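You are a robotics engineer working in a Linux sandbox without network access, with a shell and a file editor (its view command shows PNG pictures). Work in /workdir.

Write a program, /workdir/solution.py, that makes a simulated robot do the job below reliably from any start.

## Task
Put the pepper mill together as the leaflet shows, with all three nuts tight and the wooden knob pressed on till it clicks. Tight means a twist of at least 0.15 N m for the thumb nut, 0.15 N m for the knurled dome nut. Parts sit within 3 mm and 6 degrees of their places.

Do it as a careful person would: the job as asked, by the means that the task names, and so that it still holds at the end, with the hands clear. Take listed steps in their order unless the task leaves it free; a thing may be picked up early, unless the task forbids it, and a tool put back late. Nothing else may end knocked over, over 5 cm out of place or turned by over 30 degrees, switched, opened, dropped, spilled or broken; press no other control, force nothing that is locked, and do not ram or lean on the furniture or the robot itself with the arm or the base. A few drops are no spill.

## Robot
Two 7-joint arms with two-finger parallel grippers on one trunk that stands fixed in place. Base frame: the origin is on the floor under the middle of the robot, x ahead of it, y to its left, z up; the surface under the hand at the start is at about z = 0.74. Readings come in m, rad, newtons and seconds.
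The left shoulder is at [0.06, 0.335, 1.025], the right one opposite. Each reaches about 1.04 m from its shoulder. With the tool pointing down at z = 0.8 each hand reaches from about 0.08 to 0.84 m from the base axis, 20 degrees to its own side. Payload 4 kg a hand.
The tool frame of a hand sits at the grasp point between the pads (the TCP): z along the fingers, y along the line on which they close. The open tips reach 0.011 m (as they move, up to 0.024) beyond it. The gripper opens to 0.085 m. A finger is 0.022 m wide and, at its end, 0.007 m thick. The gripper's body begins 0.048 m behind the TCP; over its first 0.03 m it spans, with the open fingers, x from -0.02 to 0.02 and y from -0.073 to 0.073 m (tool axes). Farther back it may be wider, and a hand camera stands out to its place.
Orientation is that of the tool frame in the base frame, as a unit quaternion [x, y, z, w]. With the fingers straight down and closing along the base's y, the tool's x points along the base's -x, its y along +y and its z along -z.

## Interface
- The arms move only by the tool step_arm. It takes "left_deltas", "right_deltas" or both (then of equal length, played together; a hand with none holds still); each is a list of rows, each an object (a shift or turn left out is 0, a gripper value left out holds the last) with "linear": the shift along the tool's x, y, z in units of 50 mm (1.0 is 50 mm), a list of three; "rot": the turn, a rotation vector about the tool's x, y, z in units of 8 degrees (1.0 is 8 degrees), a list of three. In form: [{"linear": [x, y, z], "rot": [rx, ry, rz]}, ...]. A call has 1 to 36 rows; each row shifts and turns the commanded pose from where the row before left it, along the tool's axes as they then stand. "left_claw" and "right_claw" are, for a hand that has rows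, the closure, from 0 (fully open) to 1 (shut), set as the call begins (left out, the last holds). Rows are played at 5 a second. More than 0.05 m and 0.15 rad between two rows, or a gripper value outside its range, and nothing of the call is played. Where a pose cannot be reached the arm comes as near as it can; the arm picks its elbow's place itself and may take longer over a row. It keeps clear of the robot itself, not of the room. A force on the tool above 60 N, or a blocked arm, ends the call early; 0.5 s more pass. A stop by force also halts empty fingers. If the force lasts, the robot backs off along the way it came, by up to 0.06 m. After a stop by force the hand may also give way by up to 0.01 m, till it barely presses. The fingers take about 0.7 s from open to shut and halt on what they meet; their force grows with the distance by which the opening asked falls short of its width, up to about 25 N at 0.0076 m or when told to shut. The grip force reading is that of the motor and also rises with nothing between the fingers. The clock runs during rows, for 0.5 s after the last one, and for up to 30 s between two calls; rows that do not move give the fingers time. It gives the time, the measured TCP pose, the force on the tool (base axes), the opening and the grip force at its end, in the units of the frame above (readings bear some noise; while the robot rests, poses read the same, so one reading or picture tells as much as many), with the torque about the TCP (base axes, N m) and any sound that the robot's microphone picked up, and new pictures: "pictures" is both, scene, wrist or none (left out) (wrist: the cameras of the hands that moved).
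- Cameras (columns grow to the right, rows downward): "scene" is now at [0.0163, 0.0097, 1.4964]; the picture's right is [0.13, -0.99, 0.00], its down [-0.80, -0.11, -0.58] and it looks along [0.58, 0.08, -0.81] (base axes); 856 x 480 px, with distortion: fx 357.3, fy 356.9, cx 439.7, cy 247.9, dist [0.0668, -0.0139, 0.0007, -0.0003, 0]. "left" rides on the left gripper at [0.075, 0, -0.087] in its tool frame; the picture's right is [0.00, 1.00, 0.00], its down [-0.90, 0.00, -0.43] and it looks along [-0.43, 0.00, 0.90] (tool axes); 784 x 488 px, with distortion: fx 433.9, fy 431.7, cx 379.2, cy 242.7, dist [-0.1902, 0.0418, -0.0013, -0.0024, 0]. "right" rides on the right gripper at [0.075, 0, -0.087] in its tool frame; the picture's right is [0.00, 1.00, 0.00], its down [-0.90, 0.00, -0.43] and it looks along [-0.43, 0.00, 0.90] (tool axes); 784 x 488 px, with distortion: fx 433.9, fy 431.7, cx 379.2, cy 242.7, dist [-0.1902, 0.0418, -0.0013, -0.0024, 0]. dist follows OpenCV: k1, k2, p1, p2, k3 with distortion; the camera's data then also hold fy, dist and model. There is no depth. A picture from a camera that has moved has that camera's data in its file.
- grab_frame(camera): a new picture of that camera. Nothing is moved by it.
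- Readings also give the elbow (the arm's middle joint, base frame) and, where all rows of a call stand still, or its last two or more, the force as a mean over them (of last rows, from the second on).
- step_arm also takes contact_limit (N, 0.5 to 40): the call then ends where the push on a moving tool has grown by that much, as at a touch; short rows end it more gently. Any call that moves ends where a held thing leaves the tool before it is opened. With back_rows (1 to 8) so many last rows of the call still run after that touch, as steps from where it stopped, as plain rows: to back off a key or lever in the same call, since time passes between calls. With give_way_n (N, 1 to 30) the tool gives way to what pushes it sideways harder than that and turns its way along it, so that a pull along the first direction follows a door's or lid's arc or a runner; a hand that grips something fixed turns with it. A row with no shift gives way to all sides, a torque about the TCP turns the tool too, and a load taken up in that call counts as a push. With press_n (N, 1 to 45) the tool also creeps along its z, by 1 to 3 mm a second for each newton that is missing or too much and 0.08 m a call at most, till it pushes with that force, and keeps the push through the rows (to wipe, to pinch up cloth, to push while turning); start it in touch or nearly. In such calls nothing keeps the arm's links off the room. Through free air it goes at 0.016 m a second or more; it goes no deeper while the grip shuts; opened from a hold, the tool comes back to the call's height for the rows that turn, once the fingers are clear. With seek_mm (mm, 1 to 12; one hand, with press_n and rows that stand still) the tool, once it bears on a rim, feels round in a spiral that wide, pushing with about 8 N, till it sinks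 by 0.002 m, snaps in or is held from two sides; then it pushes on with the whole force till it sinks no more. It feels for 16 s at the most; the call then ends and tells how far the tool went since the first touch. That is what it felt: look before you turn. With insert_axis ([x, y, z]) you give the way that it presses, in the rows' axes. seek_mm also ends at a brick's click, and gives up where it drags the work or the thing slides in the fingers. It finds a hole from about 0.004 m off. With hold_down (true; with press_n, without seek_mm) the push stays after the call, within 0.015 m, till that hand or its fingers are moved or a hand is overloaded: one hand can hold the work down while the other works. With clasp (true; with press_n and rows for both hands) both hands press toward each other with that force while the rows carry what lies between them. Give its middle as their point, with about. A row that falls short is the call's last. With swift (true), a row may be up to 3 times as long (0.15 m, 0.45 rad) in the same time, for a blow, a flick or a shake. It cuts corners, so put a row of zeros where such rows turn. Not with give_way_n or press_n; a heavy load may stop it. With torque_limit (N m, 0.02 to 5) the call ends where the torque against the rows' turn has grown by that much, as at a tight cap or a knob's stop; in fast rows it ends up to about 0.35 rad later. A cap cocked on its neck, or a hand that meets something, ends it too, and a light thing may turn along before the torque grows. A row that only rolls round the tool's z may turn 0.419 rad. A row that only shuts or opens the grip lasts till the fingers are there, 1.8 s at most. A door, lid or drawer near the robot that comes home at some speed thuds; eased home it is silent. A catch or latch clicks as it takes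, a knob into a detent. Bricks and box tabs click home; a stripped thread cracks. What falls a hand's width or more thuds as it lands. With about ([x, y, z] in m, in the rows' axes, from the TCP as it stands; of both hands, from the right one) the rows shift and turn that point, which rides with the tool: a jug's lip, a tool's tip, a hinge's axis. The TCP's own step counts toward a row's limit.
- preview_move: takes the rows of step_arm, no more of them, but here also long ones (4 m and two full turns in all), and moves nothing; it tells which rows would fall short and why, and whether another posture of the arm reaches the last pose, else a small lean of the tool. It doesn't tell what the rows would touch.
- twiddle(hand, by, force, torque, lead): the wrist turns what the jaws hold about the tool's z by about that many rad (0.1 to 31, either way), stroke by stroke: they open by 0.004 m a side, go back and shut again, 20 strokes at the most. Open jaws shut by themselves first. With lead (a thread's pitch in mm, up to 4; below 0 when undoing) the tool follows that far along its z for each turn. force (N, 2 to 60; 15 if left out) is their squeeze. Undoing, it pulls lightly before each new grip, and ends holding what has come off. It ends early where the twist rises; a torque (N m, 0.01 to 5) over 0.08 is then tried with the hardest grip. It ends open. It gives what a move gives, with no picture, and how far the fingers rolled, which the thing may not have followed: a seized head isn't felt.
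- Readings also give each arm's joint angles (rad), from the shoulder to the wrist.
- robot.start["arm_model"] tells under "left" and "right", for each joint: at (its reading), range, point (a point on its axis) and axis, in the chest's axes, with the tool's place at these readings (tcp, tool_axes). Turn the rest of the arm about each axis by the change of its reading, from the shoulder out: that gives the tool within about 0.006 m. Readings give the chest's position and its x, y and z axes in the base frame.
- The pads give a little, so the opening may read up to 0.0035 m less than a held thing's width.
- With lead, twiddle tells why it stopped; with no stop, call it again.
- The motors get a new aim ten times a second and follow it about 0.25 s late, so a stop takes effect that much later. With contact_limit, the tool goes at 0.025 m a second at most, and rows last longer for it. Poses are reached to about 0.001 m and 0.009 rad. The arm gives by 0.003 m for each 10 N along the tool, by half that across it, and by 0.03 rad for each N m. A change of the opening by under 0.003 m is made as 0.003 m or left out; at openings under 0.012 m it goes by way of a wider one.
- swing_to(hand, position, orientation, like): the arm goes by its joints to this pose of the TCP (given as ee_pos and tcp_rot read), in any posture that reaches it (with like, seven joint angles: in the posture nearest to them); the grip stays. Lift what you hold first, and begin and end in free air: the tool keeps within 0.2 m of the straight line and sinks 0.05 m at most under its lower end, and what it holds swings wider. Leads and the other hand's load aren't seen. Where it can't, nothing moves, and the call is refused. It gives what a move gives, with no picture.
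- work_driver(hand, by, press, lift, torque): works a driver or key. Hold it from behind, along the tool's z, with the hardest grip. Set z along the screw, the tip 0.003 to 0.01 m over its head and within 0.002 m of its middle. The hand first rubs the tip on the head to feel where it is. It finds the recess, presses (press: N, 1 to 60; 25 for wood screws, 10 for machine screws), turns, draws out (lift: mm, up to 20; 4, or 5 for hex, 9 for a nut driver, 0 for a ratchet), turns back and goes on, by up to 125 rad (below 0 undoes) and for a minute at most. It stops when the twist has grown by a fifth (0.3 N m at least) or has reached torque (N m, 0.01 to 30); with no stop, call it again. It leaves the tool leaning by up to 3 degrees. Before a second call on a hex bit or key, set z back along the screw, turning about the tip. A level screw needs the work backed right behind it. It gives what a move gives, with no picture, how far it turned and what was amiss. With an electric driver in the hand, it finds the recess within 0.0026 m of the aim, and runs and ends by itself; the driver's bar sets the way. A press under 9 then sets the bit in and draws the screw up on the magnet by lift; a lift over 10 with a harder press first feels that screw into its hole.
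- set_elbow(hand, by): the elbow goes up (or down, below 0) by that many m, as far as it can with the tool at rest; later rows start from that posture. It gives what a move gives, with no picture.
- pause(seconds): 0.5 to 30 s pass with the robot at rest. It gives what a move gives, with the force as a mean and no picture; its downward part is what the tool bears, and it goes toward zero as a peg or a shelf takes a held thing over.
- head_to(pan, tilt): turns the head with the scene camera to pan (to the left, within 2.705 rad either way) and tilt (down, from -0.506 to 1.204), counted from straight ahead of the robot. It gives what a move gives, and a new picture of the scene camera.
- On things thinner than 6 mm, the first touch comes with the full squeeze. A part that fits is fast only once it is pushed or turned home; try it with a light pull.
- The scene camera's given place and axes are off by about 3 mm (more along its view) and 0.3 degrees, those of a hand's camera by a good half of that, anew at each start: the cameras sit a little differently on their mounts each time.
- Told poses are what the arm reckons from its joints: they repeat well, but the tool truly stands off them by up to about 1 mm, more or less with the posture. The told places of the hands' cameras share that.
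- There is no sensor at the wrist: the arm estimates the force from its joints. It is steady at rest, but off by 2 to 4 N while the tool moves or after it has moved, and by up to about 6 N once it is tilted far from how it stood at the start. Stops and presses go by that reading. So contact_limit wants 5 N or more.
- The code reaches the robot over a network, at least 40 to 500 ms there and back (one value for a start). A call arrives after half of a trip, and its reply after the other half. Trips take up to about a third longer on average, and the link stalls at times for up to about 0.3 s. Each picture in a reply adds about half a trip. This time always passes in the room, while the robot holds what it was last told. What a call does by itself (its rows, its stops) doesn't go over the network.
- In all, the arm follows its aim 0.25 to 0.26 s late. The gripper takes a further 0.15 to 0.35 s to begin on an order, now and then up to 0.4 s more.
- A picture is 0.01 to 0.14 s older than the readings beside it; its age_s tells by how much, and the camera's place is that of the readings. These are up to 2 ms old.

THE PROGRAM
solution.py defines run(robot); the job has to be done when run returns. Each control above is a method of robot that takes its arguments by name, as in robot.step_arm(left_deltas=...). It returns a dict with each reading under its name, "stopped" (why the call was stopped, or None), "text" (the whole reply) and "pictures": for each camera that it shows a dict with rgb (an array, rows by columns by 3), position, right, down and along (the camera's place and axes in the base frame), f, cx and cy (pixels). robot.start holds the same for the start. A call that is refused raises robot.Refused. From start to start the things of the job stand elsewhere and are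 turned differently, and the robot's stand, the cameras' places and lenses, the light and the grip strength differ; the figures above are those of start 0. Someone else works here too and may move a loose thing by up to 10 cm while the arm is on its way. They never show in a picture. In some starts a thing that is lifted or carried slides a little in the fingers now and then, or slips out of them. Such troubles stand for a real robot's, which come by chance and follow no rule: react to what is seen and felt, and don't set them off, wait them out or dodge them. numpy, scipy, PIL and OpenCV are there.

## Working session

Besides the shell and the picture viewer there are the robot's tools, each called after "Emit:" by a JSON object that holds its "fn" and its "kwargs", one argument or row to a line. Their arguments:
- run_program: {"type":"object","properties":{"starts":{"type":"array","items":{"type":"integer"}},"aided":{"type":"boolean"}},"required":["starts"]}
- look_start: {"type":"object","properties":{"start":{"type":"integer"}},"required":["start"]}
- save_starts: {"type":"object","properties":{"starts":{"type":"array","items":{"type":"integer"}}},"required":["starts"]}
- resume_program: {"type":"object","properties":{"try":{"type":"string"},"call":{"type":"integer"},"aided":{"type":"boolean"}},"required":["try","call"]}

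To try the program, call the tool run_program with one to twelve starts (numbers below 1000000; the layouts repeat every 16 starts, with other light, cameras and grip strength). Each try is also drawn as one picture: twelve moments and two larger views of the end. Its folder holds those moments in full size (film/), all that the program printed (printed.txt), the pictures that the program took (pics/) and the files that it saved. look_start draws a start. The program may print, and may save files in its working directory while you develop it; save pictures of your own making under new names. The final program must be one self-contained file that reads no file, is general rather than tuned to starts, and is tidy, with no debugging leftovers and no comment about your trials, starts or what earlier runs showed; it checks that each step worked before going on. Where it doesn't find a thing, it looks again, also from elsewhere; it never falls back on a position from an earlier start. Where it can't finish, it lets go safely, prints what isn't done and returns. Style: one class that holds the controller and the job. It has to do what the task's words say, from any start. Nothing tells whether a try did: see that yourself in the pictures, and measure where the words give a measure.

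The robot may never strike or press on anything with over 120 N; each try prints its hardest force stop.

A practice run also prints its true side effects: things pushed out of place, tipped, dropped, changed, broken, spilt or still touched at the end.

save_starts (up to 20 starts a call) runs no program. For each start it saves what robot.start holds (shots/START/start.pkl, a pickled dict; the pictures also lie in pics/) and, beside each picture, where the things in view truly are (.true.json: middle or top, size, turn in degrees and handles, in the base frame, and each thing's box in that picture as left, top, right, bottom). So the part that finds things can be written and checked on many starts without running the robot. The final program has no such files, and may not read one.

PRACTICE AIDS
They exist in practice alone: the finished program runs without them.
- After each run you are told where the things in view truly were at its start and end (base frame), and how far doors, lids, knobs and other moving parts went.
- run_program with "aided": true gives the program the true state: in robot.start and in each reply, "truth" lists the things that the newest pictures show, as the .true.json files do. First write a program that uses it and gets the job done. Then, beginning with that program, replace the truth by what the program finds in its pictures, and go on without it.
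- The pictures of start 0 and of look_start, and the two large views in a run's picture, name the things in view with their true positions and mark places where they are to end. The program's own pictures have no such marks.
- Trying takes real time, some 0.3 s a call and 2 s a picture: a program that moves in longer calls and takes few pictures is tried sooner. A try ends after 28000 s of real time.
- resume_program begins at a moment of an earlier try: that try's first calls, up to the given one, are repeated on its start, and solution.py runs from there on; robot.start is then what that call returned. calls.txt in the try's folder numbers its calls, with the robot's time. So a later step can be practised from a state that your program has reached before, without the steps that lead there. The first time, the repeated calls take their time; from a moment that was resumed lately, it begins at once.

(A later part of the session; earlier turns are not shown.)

View /tmp/m2.png

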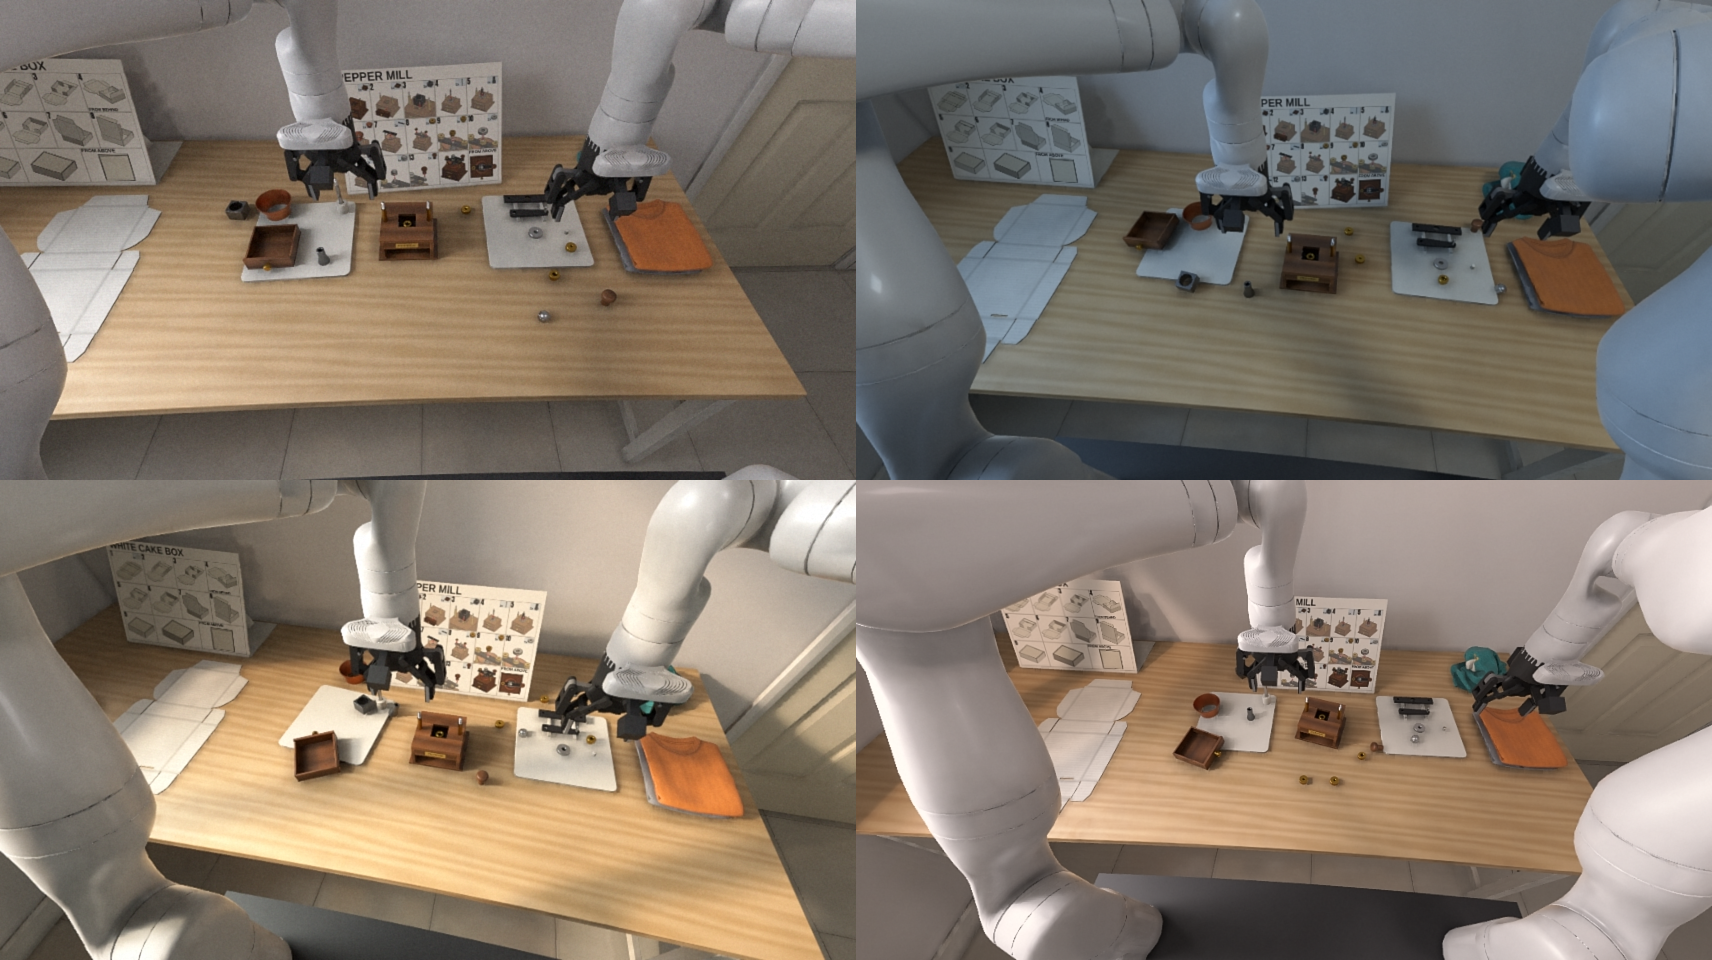

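```bash
cd /workdir; cat > dev/base.py <<'E'
import time, pickle
import numpy as np, cv2
from scipy.spatial.transform import Rotation as Rot
from PIL import Image

def unit(v):
    v=np.asarray(v,float); return v/np.linalg.norm(v)
def rotv(v): return Rot.from_rotvec(np.asarray(v,float)).as_matrix()
def down(yaw=0.,pitch=0.):
    """tool pointing down, camera on the side opposite to heading yaw; pitch>0 points the fingers toward the heading"""
    return rotv([0,0,yaw])@rotv([0,-pitch,0])@np.diag([-1.,1.,-1.])
CAM=np.array([0.075,0,-0.087])
class B:
    def __init__(s,robot):
        s.r=robot; s.last=robot.start; s.n=0; s.st=dict(robot.start)
    def upd(s,o):
        s.last=o; s.st.update(o); return o
    def pose(s,h):
        return np.array(s.st[h+'_ee_pos']),Rot.from_quat(s.st[h+'_tcp_rot']).as_matrix()
    def rows(s,h,way,step=0.04,turn=0.12):
        p,R=s.pose(h); out=[]
        for q,Q in way:
            q=np.asarray(q,float); w=Rot.from_matrix(R.T@Q).as_rotvec()
            n=max(1,int(np.ceil(max(np.linalg.norm(q-p)/step,np.linalg.norm(w)/turn))))
            d=(q-p)/n
            for i in range(n):
                out.append({'linear':(R.T@d/0.05).tolist(),'rot':(np.degrees(w/n)/8).tolist()})
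                R=R@rotv(w/n)
            p=q
        return out
    def go(s,h,p,R=None,step=0.04,turn=0.12,claw=None,pictures=None,**k):
        if R is None: R=s.pose(h)[1]
        rows=s.rows(h,[(p,R)],step,turn)
        while rows:
            a={h+'_deltas':rows[:36]}; rows=rows[36:]
            if claw is not None: a[h+'_claw']=claw
            if pictures and not rows: a['pictures']=pictures
            o=s.upd(s.r.step_arm(**a,**k))
            if o['stopped']: print('STOP',o['stopped']); break
        q,Q=s.pose(h)
        print(h,'go',np.round(p,4),'err',np.round((q-p)*1000,1),np.round(np.degrees(Rot.from_matrix(R@Q.T).as_rotvec()),2),'F',s.st[h+'_force'],'t',s.st['time'])
        return o
    def snap(s,h,name):
        o=s.r.grab_frame(camera=h); pic=o['pictures'][h]
        pickle.dump({'pic':pic,'truth':o.get('truth'),'st':{k:v for k,v in s.st.items() if k not in('pictures','text','arm_model')}},open(name+'.pkl','wb'))
        Image.fromarray(pic['rgb']).save(name+'.png')
        return pic
    def camat(s,h,c,yaw,pitch):
        R=down(yaw,pitch); return s.go(h,np.asarray(c)-R@CAM,R)
E
cat > dev/t1.py <<'E'
def run(robot):
    b=B(robot)
    print(robot.start.get('truth'))
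    o=b.go('right',[0.4,-0.35,1.1],down(0))
    print(o['text']); print(o.keys())
    for i,(y,z) in enumerate([(0.17,1.12),(0.07,1.12),(-0.03,1.12),(-0.03,1.03),(0.07,1.03),(0.17,1.03)]):
        b.camat('left',[0.60,y,z],0,np.radians(35))
        b.snap('left',f'leaf{i}')
E
cat dev/base.py dev/t1.py > solution.py
```

```text
(no output)
```

Emit:
{"fn": "run_program", "kwargs": {
  "starts": [0],
  "aided": true
}}

```text
start 0: the program ran to its end; ended at 17 s after 13 calls; force stops 0; side effects: none; picture: runs/002_start0/film.png
truly, at the start (base frame, m): pepper mill case middle [0.556, 0.093, 0.807], turned -82.0 degrees; mill drawer middle [0.49, 0.434, 0.765], turned 15.0 degrees; square outer burr middle [0.482, 0.286, 0.763], turned 20.0 degrees; mill shaft middle [0.648, 0.279, 0.803], turned -99.0 degrees; cone burr middle [0.702, 0.46, 0.769], turned 162.0 degrees; copper hopper middle [0.653, 0.38, 0.768], turned -99.0 degrees; mill bridge middle [0.687, -0.198, 0.76], turned -90.0 degrees; brass bush middle [0.539, -0.02, 0.748], turned 118.0 degrees; steel collar middle [0.575, -0.2, 0.752], turned -90.0 degrees; mill crank middle [0.635, -0.192, 0.769], turned -90.0 degrees; thumb nut middle [0.645, -0.086, 0.755], turned -44.0 degrees; thumb nut middle [0.587, -0.144, 0.755], turned 100.0 degrees; knurled dome nut middle [0.41, -0.046, 0.749], turned -45.0 degrees; wooden crank knob middle [0.696, 0.06, 0.757], turned -33.0 degrees; ribbed white board middle [0.595, -0.2, 0.75], turned -90.0 degrees
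truly, at the end (base frame, m): pepper mill case middle [0.556, 0.093, 0.807], turned -82.0 degrees; mill drawer middle [0.49, 0.434, 0.765], turned 15.0 degrees; square outer burr middle [0.482, 0.286, 0.763], turned 20.0 degrees; mill shaft middle [0.648, 0.279, 0.803], turned -99.0 degrees; cone burr middle [0.702, 0.46, 0.769], turned 162.0 degrees; copper hopper middle [0.653, 0.38, 0.768], turned -99.0 degrees; mill bridge middle [0.687, -0.198, 0.76], turned -90.0 degrees; brass bush middle [0.539, -0.02, 0.748], turned 118.0 degrees; steel collar middle [0.575, -0.2, 0.752], turned -90.0 degrees; mill crank middle [0.635, -0.192, 0.769], turned -90.0 degrees; thumb nut middle [0.645, -0.086, 0.755], turned -44.0 degrees; thumb nut middle [0.587, -0.144, 0.755], turned 100.0 degrees; knurled dome nut middle [0.41, -0.046, 0.749], turned -45.0 degrees; wooden crank knob middle [0.696, 0.06, 0.757], turned -33.0 degrees; mill leaflet middle [0.863, 0.078, 0.873], turned -88.0 degrees; large white board middle [0.577, 0.381, 0.759], turned -99.0 degrees
'name': 'thumb nut', 'centre': [0.587, -0.144, 0.755], 'size': [0.025, 0.025, 0.014], 'yaw': 100.0, 'tilt': 0, 'foot_top_z': [0.748, 0.762]}, {'name': 'knurled dome nut', 'centre': [0.41, -0.046, 0.749], 'size': [0.025, 0.025, 0.019], 'yaw': -45.0, 'tilt': 0, 'foot_top_z': [0.74, 0.759]}, {'name': 'wooden crank knob', 'centre': [0.696, 0.06, 0.757], 'size': [0.03, 0.03, 0.034], 'yaw': -33.0, 'tilt': 0, 'foot_top_z': [0.74, 0.774]}, {'name': 'ribbed white board', 'centre': [0.595, -0.2, 0.75], 'size': [0.24, 0.24, 0.02], 'yaw': -90.0, 'tilt': 0, 'foot_top_z': [0.74, 0.76]}]
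right go [ 0.4  -0.35  1.1 ] err [ 0.4  0.  -0.1] [ 0.    0.11 -0.11] F [-1.4, -0.4, 0.7] t 2.3
time: 2.3
left_ee_pos: [0.4372, 0.1421, 1.103]
left_tcp_rot: [0.0, 1.0, 0.0, 0.0]
left_force: [0.1, 0.1, 1.1]
left_moment: [0.08, -0.02, 0.08]
left_finger_gap: 0.0853
left_gripper_force: 0.0
left_joint angles: [0.028, 0.316, -0.618, 1.358, 0.182, 1.524, 2.512]
left_elbow: [0.1872, 0.3327, 1.4258]
right_ee_pos: [0.4004, -0.35, 1.0999]
right_tcp_rot: [-0.001, 1.0, 0.0, 0.001]
right_force: [-1.4, -0.4, 0.7]
right_moment: [-0.02, -0.02, 0.14]
right_finger_gap: 0.0853
right_gripper_force: 0.1
right_joint angles: [-0.934, 0.155, -1.009, 1.592, 0.131, 1.464, 3.061]
right_elbow: [0.089, -0.383, 1.441]
right joints allow a turn about the tool's z of: [6.109, 0.0]
chest position: [-0.0002, -0.0, 1.0248]
chest axes: [[1.0, 0.0, 0.0], [0.0, 1.0, 0.0], [0.0, 0.0, 1.0]]
head pan, tilt: [0.133, 0.946]
dict_keys(['stopped', 'text', 'time', 'left_ee_pos', 'left_tcp_rot', 'left_force', 'left_moment', 'left_finger_gap', 'left_gripper_force', 'left_joint angles', 'left_elbow', 'right_ee_pos', 'right_tcp_rot', 'right_force', 'right_moment', 'right_finger_gap', 'right_gripper_force', 'right_joint angles', 'right_elbow', "right joints allow a turn about the tool's z of", 'chest position', 'chest axes', 'head pan, tilt', 'truth', 'pictures'])
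left go [0.7113 0.17   1.0918] err [1.  0.2 1. ] [ 0.   -0.45  0.  ] F [-1.4, 2.7, 2.2] t 4.5
left go [0.7113 0.07   1.0918] err [-0.9  0.2 -0.8] [-0.18  0.28 -0.18] F [-0.6, 2.8, 0.1] t 6.8
left go [ 0.7113 -0.03    1.0918] err [ 0.4  0.  -0.5] [ 0.03  0.17 -0.11] F [-0.6, 2.1, -1.8] t 8.9
left go [ 0.7113 -0.03    1.0018] err [-0.7 -1.   0.8] [0.01 0.17 0.36] F [1.1, 1.8, 1.6] t 11.3
left go [0.7113 0.07   1.0018] err [-0.   0.3 -0.2] [ 0.11 -0.2   0.03] F [-0.1, 0.6, 0.4] t 13.6
left go [0.7113 0.17   1.0018] err [-0.1 -0.5  0.6] [ 0.14 -0.09 -0.07] F [-0.8, 2.1, 0.8] t 16.6
```

```bash
cd /workdir; ls runs/002_start0 runs/002_start0/*/; cat runs/002_start0/calls.txt | cut -c1-200; python3 -c "
from PIL import Image
import glob
fs=sorted(glob.glob('runs/002_start0/**/leaf*.png',recursive=True));print(fs)
im=Image.new('RGB',(784*2,488*3))
for i,f in enumerate(fs): im.paste(Image.open(f).rotate(180),((i//3)*784,(i%3)*488))
im.save('/tmp/a.png')"
```

```text
runs/002_start0:
calls.txt
film
film.png
leaf0.pkl
leaf0.png
leaf1.pkl
leaf1.png
leaf2.pkl
leaf2.png
leaf3.pkl
leaf3.png
leaf4.pkl
leaf4.png
leaf5.pkl
leaf5.png
pics
printed.txt
solution.py

runs/002_start0/film/:
00_0s.png
01_0s.png
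02_7s.png
03_7s.png
04_7s.png
05_7s.png
06_14s.png
07_14s.png
08_14s.png
09_14s.png
10_17s.png
11_17s.png

runs/002_start0/pics/:
000_left.json
000_left.png
000_right.json
000_right.png
000_scene.json
000_scene.png
003_left.json
003_left.png
006_left.json
006_left.png
008_left.json
008_left.png
010_left.json
010_left.png
013_left.json
013_left.png
015_left.json
015_left.png
1 2.3 s step_arm
2 4.5 s step_arm
3 4.9 s grab_frame
4 6.8 s step_arm
5 7.1 s grab_frame
6 8.9 s step_arm
7 9.2 s grab_frame
8 11.3 s step_arm
9 11.6 s grab_frame
10 13.6 s step_arm
11 13.9 s grab_frame
12 16.6 s step_arm
13 16.9 s grab_frame
['runs/002_start0/leaf0.png', 'runs/002_start0/leaf1.png', 'runs/002_start0/leaf2.png', 'runs/002_start0/leaf3.png', 'runs/002_start0/leaf4.png', 'runs/002_start0/leaf5.png']
```

View /tmp/a.png

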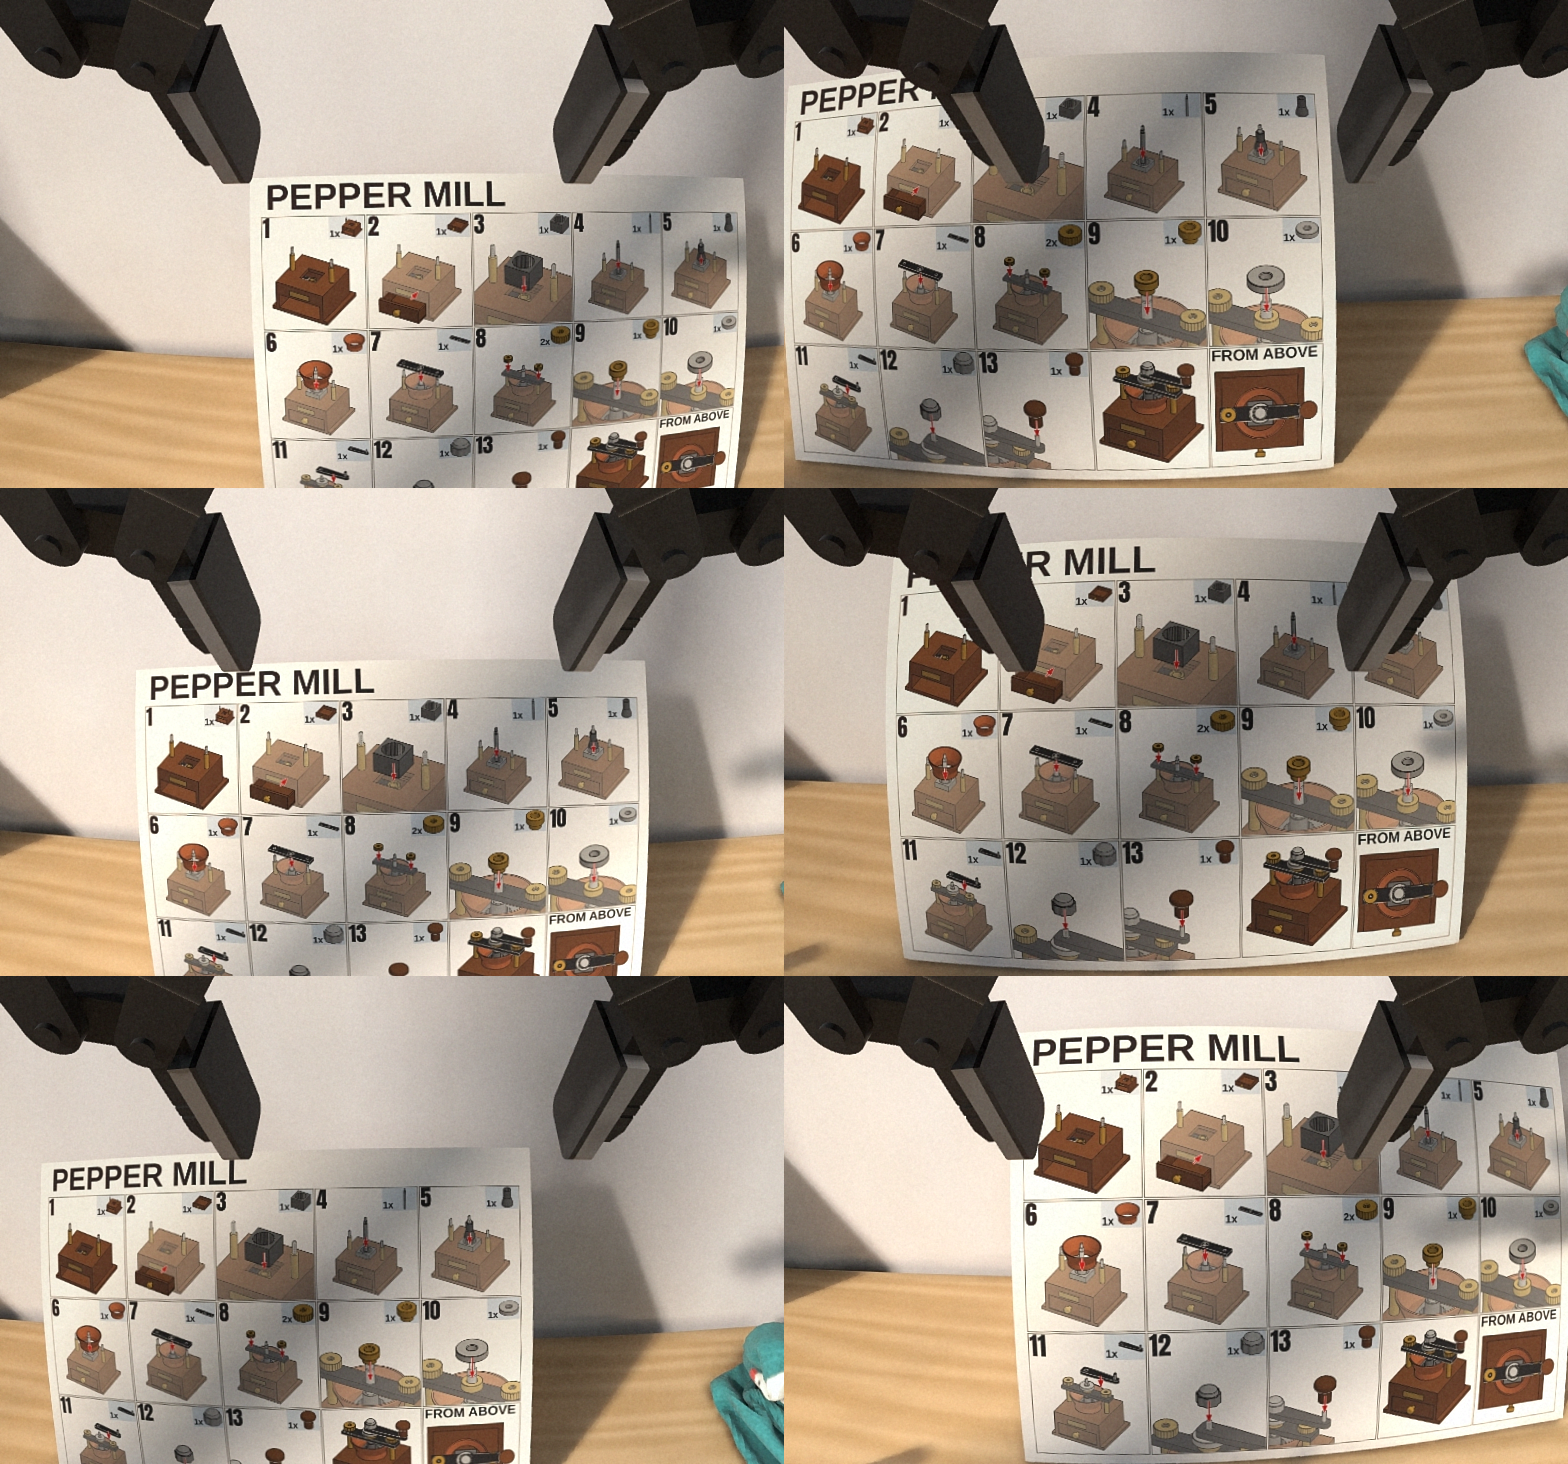

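```bash
cd /workdir; cat >> dev/base.py <<'E'
    def lookat(s,h,t,dist,yaw,tilt,name=None):
        """camera axis through t; tilt = angle of the view from straight down (deg)"""
        R=down(np.radians(yaw),np.radians(tilt-25.5)); a=R@unit([-0.43,0,0.903])
        s.go(h,np.asarray(t)-a*dist-R@CAM,R)
        if name: s.snap(h,name)
E
cat > dev/t1.py <<'E'
def run(robot):
    b=B(robot)
    b.go('right',[0.4,-0.40,1.1],down(-0.5))
    for i,(y,dz) in enumerate([(0.15,0.06),(0.0,0.06),(0.0,-0.02),(0.15,-0.02),(0.14,-0.075),(0.0,-0.075)]):
        b.lookat('left',[0.863+dz*0.35,y,0.873+dz],0.155,0,60,f'leaf{i}')
    b.go('left',[0.5,0.1,1.05],down(0))
    c=[0.556,0.093,0.82]
    b.lookat('left',c,0.22,8,5,'case0')
    b.lookat('left',[0.556,0.093,0.80],0.24,8,40,'case1')
    b.lookat('left',[0.556,0.093,0.79],0.24,8,68,'case2')
    b.go('left',[0.5,0.1,1.05],down(0))
    b.lookat('left',[0.49,0.434,0.765],0.22,15,5,'drawer0')
    b.lookat('left',[0.49,0.434,0.765],0.22,60,50,'drawer1')
    b.lookat('left',[0.482,0.286,0.77],0.17,20,5,'burr0')
    b.lookat('left',[0.482,0.286,0.77],0.17,20,55,'burr1')
    b.go('left',[0.5,0.3,1.0],down(0))
    b.lookat('left',[0.648,0.279,0.82],0.18,20,60,'shaft1')
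    b.lookat('left',[0.653,0.38,0.775],0.18,20,55,'hopper1')
    b.lookat('left',[0.653,0.38,0.775],0.2,20,5,'hopper0')
    b.lookat('left',[0.702,0.46,0.775],0.17,0,5,'cone0')
    b.lookat('left',[0.702,0.46,0.775],0.17,-15,55,'cone1')
    b.go('left',[0.5,0.4,1.1],down(0))
    b.lookat('right',[0.63,-0.18,0.76],0.19,-5,5,'rb0')
    b.lookat('right',[0.62,-0.18,0.76],0.19,-5,55,'rb1')
    b.lookat('right',[0.539,-0.02,0.75],0.17,-5,55,'bush1')
    b.lookat('right',[0.41,-0.046,0.75],0.16,-15,55,'dome1')
E
cat dev/base.py dev/t1.py > solution.py
```

```text
(no output)
```

Emit:
{"fn": "run_program", "kwargs": {
  "starts": [0],
  "aided": true
}}

```text
start 0: the program ran to its end; ended at 86 s after 49 calls; force stops 0; side effects: none; picture: runs/003_start0/film.png
truly, at the start (base frame, m): pepper mill case middle [0.556, 0.093, 0.807], turned -82.0 degrees; mill drawer middle [0.49, 0.434, 0.765], turned 15.0 degrees; square outer burr middle [0.482, 0.286, 0.763], turned 20.0 degrees; mill shaft middle [0.648, 0.279, 0.803], turned -99.0 degrees; cone burr middle [0.702, 0.46, 0.769], turned 162.0 degrees; copper hopper middle [0.653, 0.38, 0.768], turned -99.0 degrees; mill bridge middle [0.687, -0.198, 0.76], turned -90.0 degrees; brass bush middle [0.539, -0.02, 0.748], turned 118.0 degrees; steel collar middle [0.575, -0.2, 0.752], turned -90.0 degrees; mill crank middle [0.635, -0.192, 0.769], turned -90.0 degrees; thumb nut middle [0.645, -0.086, 0.755], turned -44.0 degrees; thumb nut middle [0.587, -0.144, 0.755], turned 100.0 degrees; knurled dome nut middle [0.41, -0.046, 0.749], turned -45.0 degrees; wooden crank knob middle [0.696, 0.06, 0.757], turned -33.0 degrees; ribbed white board middle [0.595, -0.2, 0.75], turned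 -90.0 degrees
truly, at the end (base frame, m): pepper mill case middle [0.555, 0.104, 0.807], turned -86.0 degrees; mill drawer middle [0.49, 0.434, 0.765], turned 15.0 degrees; square outer burr middle [0.482, 0.286, 0.763], turned 20.0 degrees; mill shaft middle [0.648, 0.279, 0.803], turned -99.0 degrees; cone burr middle [0.702, 0.46, 0.769], turned 162.0 degrees; copper hopper middle [0.653, 0.38, 0.768], turned -99.0 degrees; mill bridge middle [0.687, -0.198, 0.76], turned -90.0 degrees; brass bush middle [0.539, -0.02, 0.748], turned 118.0 degrees; steel collar middle [0.575, -0.2, 0.752], turned -90.0 degrees; mill crank middle [0.635, -0.192, 0.769], turned -90.0 degrees; thumb nut middle [0.645, -0.086, 0.755], turned -44.0 degrees; thumb nut middle [0.587, -0.144, 0.755], turned 100.0 degrees; knurled dome nut middle [0.41, -0.046, 0.749], turned -45.0 degrees; wooden crank knob middle [0.696, 0.06, 0.757], turned -33.0 degrees; ribbed white board middle [0.595, -0.2, 0.75], turned -90.0 degrees; large white board middle [0.577, 0.381, 0.759], turned -99.0 degrees
truly, parts that move: white cake box right back ear turns from 90 (shut) to 0 (open) degrees: 0 at the start, 0 to 0 on the way, 0 at the end; white cake box right lid wing turns from 90 (shut) to 0 (open) degrees: 0 at the start, 0 to 0 on the way, 0 at the end
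 [0.8609 0.15   0.9814] err [ 0.7  0.1 -0.1] [ 0.  -0.2  0. ] F [-0.6, 1.3, 0.5] t 6.1
left go [0.8609 0.     0.9814] err [-1.6  0.8 -0.3] [0.  0.3 0. ] F [0.9, 1.7, 0.0] t 8.9
left go [0.8329 0.     0.9014] err [ 0.8 -1.   1. ] [ 0.03  0.05 -0.11] F [-0.3, 1.2, 2.5] t 11.4
left go [0.8329 0.15   0.9014] err [ 0.4 -0.5 -0.9] [ 0.03 -0.06 -0.11] F [-1.2, 2.0, 2.1] t 14.5
left go [0.8137 0.14   0.8464] err [-1.1 -0.6  0. ] [-0.21 -0.06  0.29] F [-0.5, 3.3, 2.5] t 16.6
left go [0.8137 0.     0.8464] err [1.2 1.2 0.8] [-0.15 -0.17 -0.29] F [-0.5, 2.1, 2.3] t 19.0
left go [0.5  0.1  1.05] err [-0.1  2.7 -1.6] [0.34 0.34 0.11] F [-0.4, 2.1, 1.4] t 22.6
left go [0.5765 0.0959 0.9314] err [-0.   0.3  0.7] [ 0.1  -0.29  0.06] F [1.6, 1.7, 0.6] t 25.0
left go [0.4968 0.0847 0.9185] err [-0.2  0.3 -0.7] [-0.16  0.24  0.  ] F [-0.7, 0.8, 1.0] t 28.0
left go [0.4487 0.0779 0.8666] err [-1.  -0.   0.7] [-0.05 -0.33 -0.03] F [-0.7, 3.3, 0.0] t 31.1
left go [0.5  0.1  1.05] err [0.6 0.  0.5] [0.23 0.11 0.46] F [1.8, 1.4, 1.7] t 35.0
left go [0.51   0.4394 0.8764] err [-2.7  0.5 -0.1] [ 0.05  0.18 -0.08] F [1.1, -0.7, 0.2] t 37.9
left go [0.4579 0.3785 0.8585] err [ 0.9 -0.6  0.1] [-0.21 -0.18 -0.37] F [0.8, 3.4, 1.2] t 41.7
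left go [0.5056 0.2946 0.8316] err [-0.2 -0.4  0.2] [ 0.31 -0.15  0.17] F [0.9, 1.6, 0.7] t 45.4
left go [0.4528 0.2754 0.8288] err [-0.4 -0.6 -0. ] [-0.17  0.12  0.19] F [0.8, 2.3, 0.8] t 49.1
left go [0.5 0.3 1. ] err [ 0.8  0.5 -1.1] [-0.23  0.   -0.34] F [2.5, 0.0, 2.5] t 53.2
left go [0.606  0.2637 0.8809] err [-0.8  0.   0.5] [-0.16 -0.16  0.4 ] F [-0.5, 2.5, 0.2] t 56.1
left go [0.6161 0.3666 0.8395] err [-0.1 -1.2 -0.5] [ 0.38  0.22 -0.13] F [-0.6, 0.9, 0.4] t 58.3
left go [0.6741 0.3877 0.8665] err [0.6 0.5 0.7] [-0.13  0.   -0.11] F [1.9, 1.4, -0.2] t 62.2
left go [0.7271 0.46   0.8366] err [-52.8 -70.8  29.9] [ -0.37   0.03 -20.18] F [1.2, 0.6, -0.5] t 64.1
left go [0.672  0.468  0.8338] err [ 1.3 -1.  -0.7] [ 0.12 -0.18  0.25] F [-1.2, 1.8, 0.6] t 68.6
left go [0.5 0.4 1.1] err [-1.6  2.3 -0.6] [0.   0.57 0.11] F [0.6, 1.6, 0.9] t 72.0
right go [ 0.6533 -0.182   0.8415] err [ 0.1 -1.8  0.4] [-0.16 -0.27  0.62] F [-0.4, -0.7, 1.0] t 76.0
right go [ 0.5727 -0.1759  0.8303] err [-0.  -0.4 -1.1] [ 0.14  0.07 -0.58] F [-1.0, 0.3, -1.6] t 80.3
right go [ 0.508  -0.0173  0.8088] err [ 1.   0.5 -0.5] [ 0.1  -0.04  0.48] F [-1.6, -0.9, -1.0] t 83.0
right go [ 0.3879 -0.0401  0.8031] err [-0.3 -0.7  0.8] [-0.2   0.08 -0.2 ] F [-0.9, 0.0, 0.1] t 85.4
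```

```bash
cd /workdir; cat > dev/mont.py <<'E'
import sys
from PIL import Image, ImageDraw
def mont(fs,cols=2,crop=None,scale=1,rot=True,out='/tmp/a.png'):
    ims=[]
    for f in fs:
        im=Image.open(f).convert('RGB')
        if crop: im=im.crop(crop)
        if rot: im=im.rotate(180)
        if scale!=1: im=im.resize((int(im.width*scale),int(im.height*scale)),Image.LANCZOS)
        ImageDraw.Draw(im).text((3,3),f.split('/')[-1][:-4],fill=(0,255,0))
        ims.append(im)
    w=max(i.width for i in ims);h=max(i.height for i in ims)
    o=Image.new('RGB',(w*cols,h*((len(ims)+cols-1)//cols)))
    for i,im in enumerate(ims): o.paste(im,((i%cols)*w,(i//cols)*h))
    o.save(out)
E
cd dev; python3 -c "
from mont import *
d='../runs/003_start0/'
mont([d+f'leaf{i}.png' for i in [0,1,3,2,4,5]])
mont([d+f'{i}.png' for i in ['case0','case1','case2','drawer0','drawer1','rb1']],out='/tmp/b.png')
mont([d+f'{i}.png' for i in ['burr0','burr1','shaft1','hopper1','hopper0','cone1','rb0','bush1','dome1']],cols=3,crop=(240,90,520,400),scale=1.8,out='/tmp/c.png')
"
```

```text
(no output)
```

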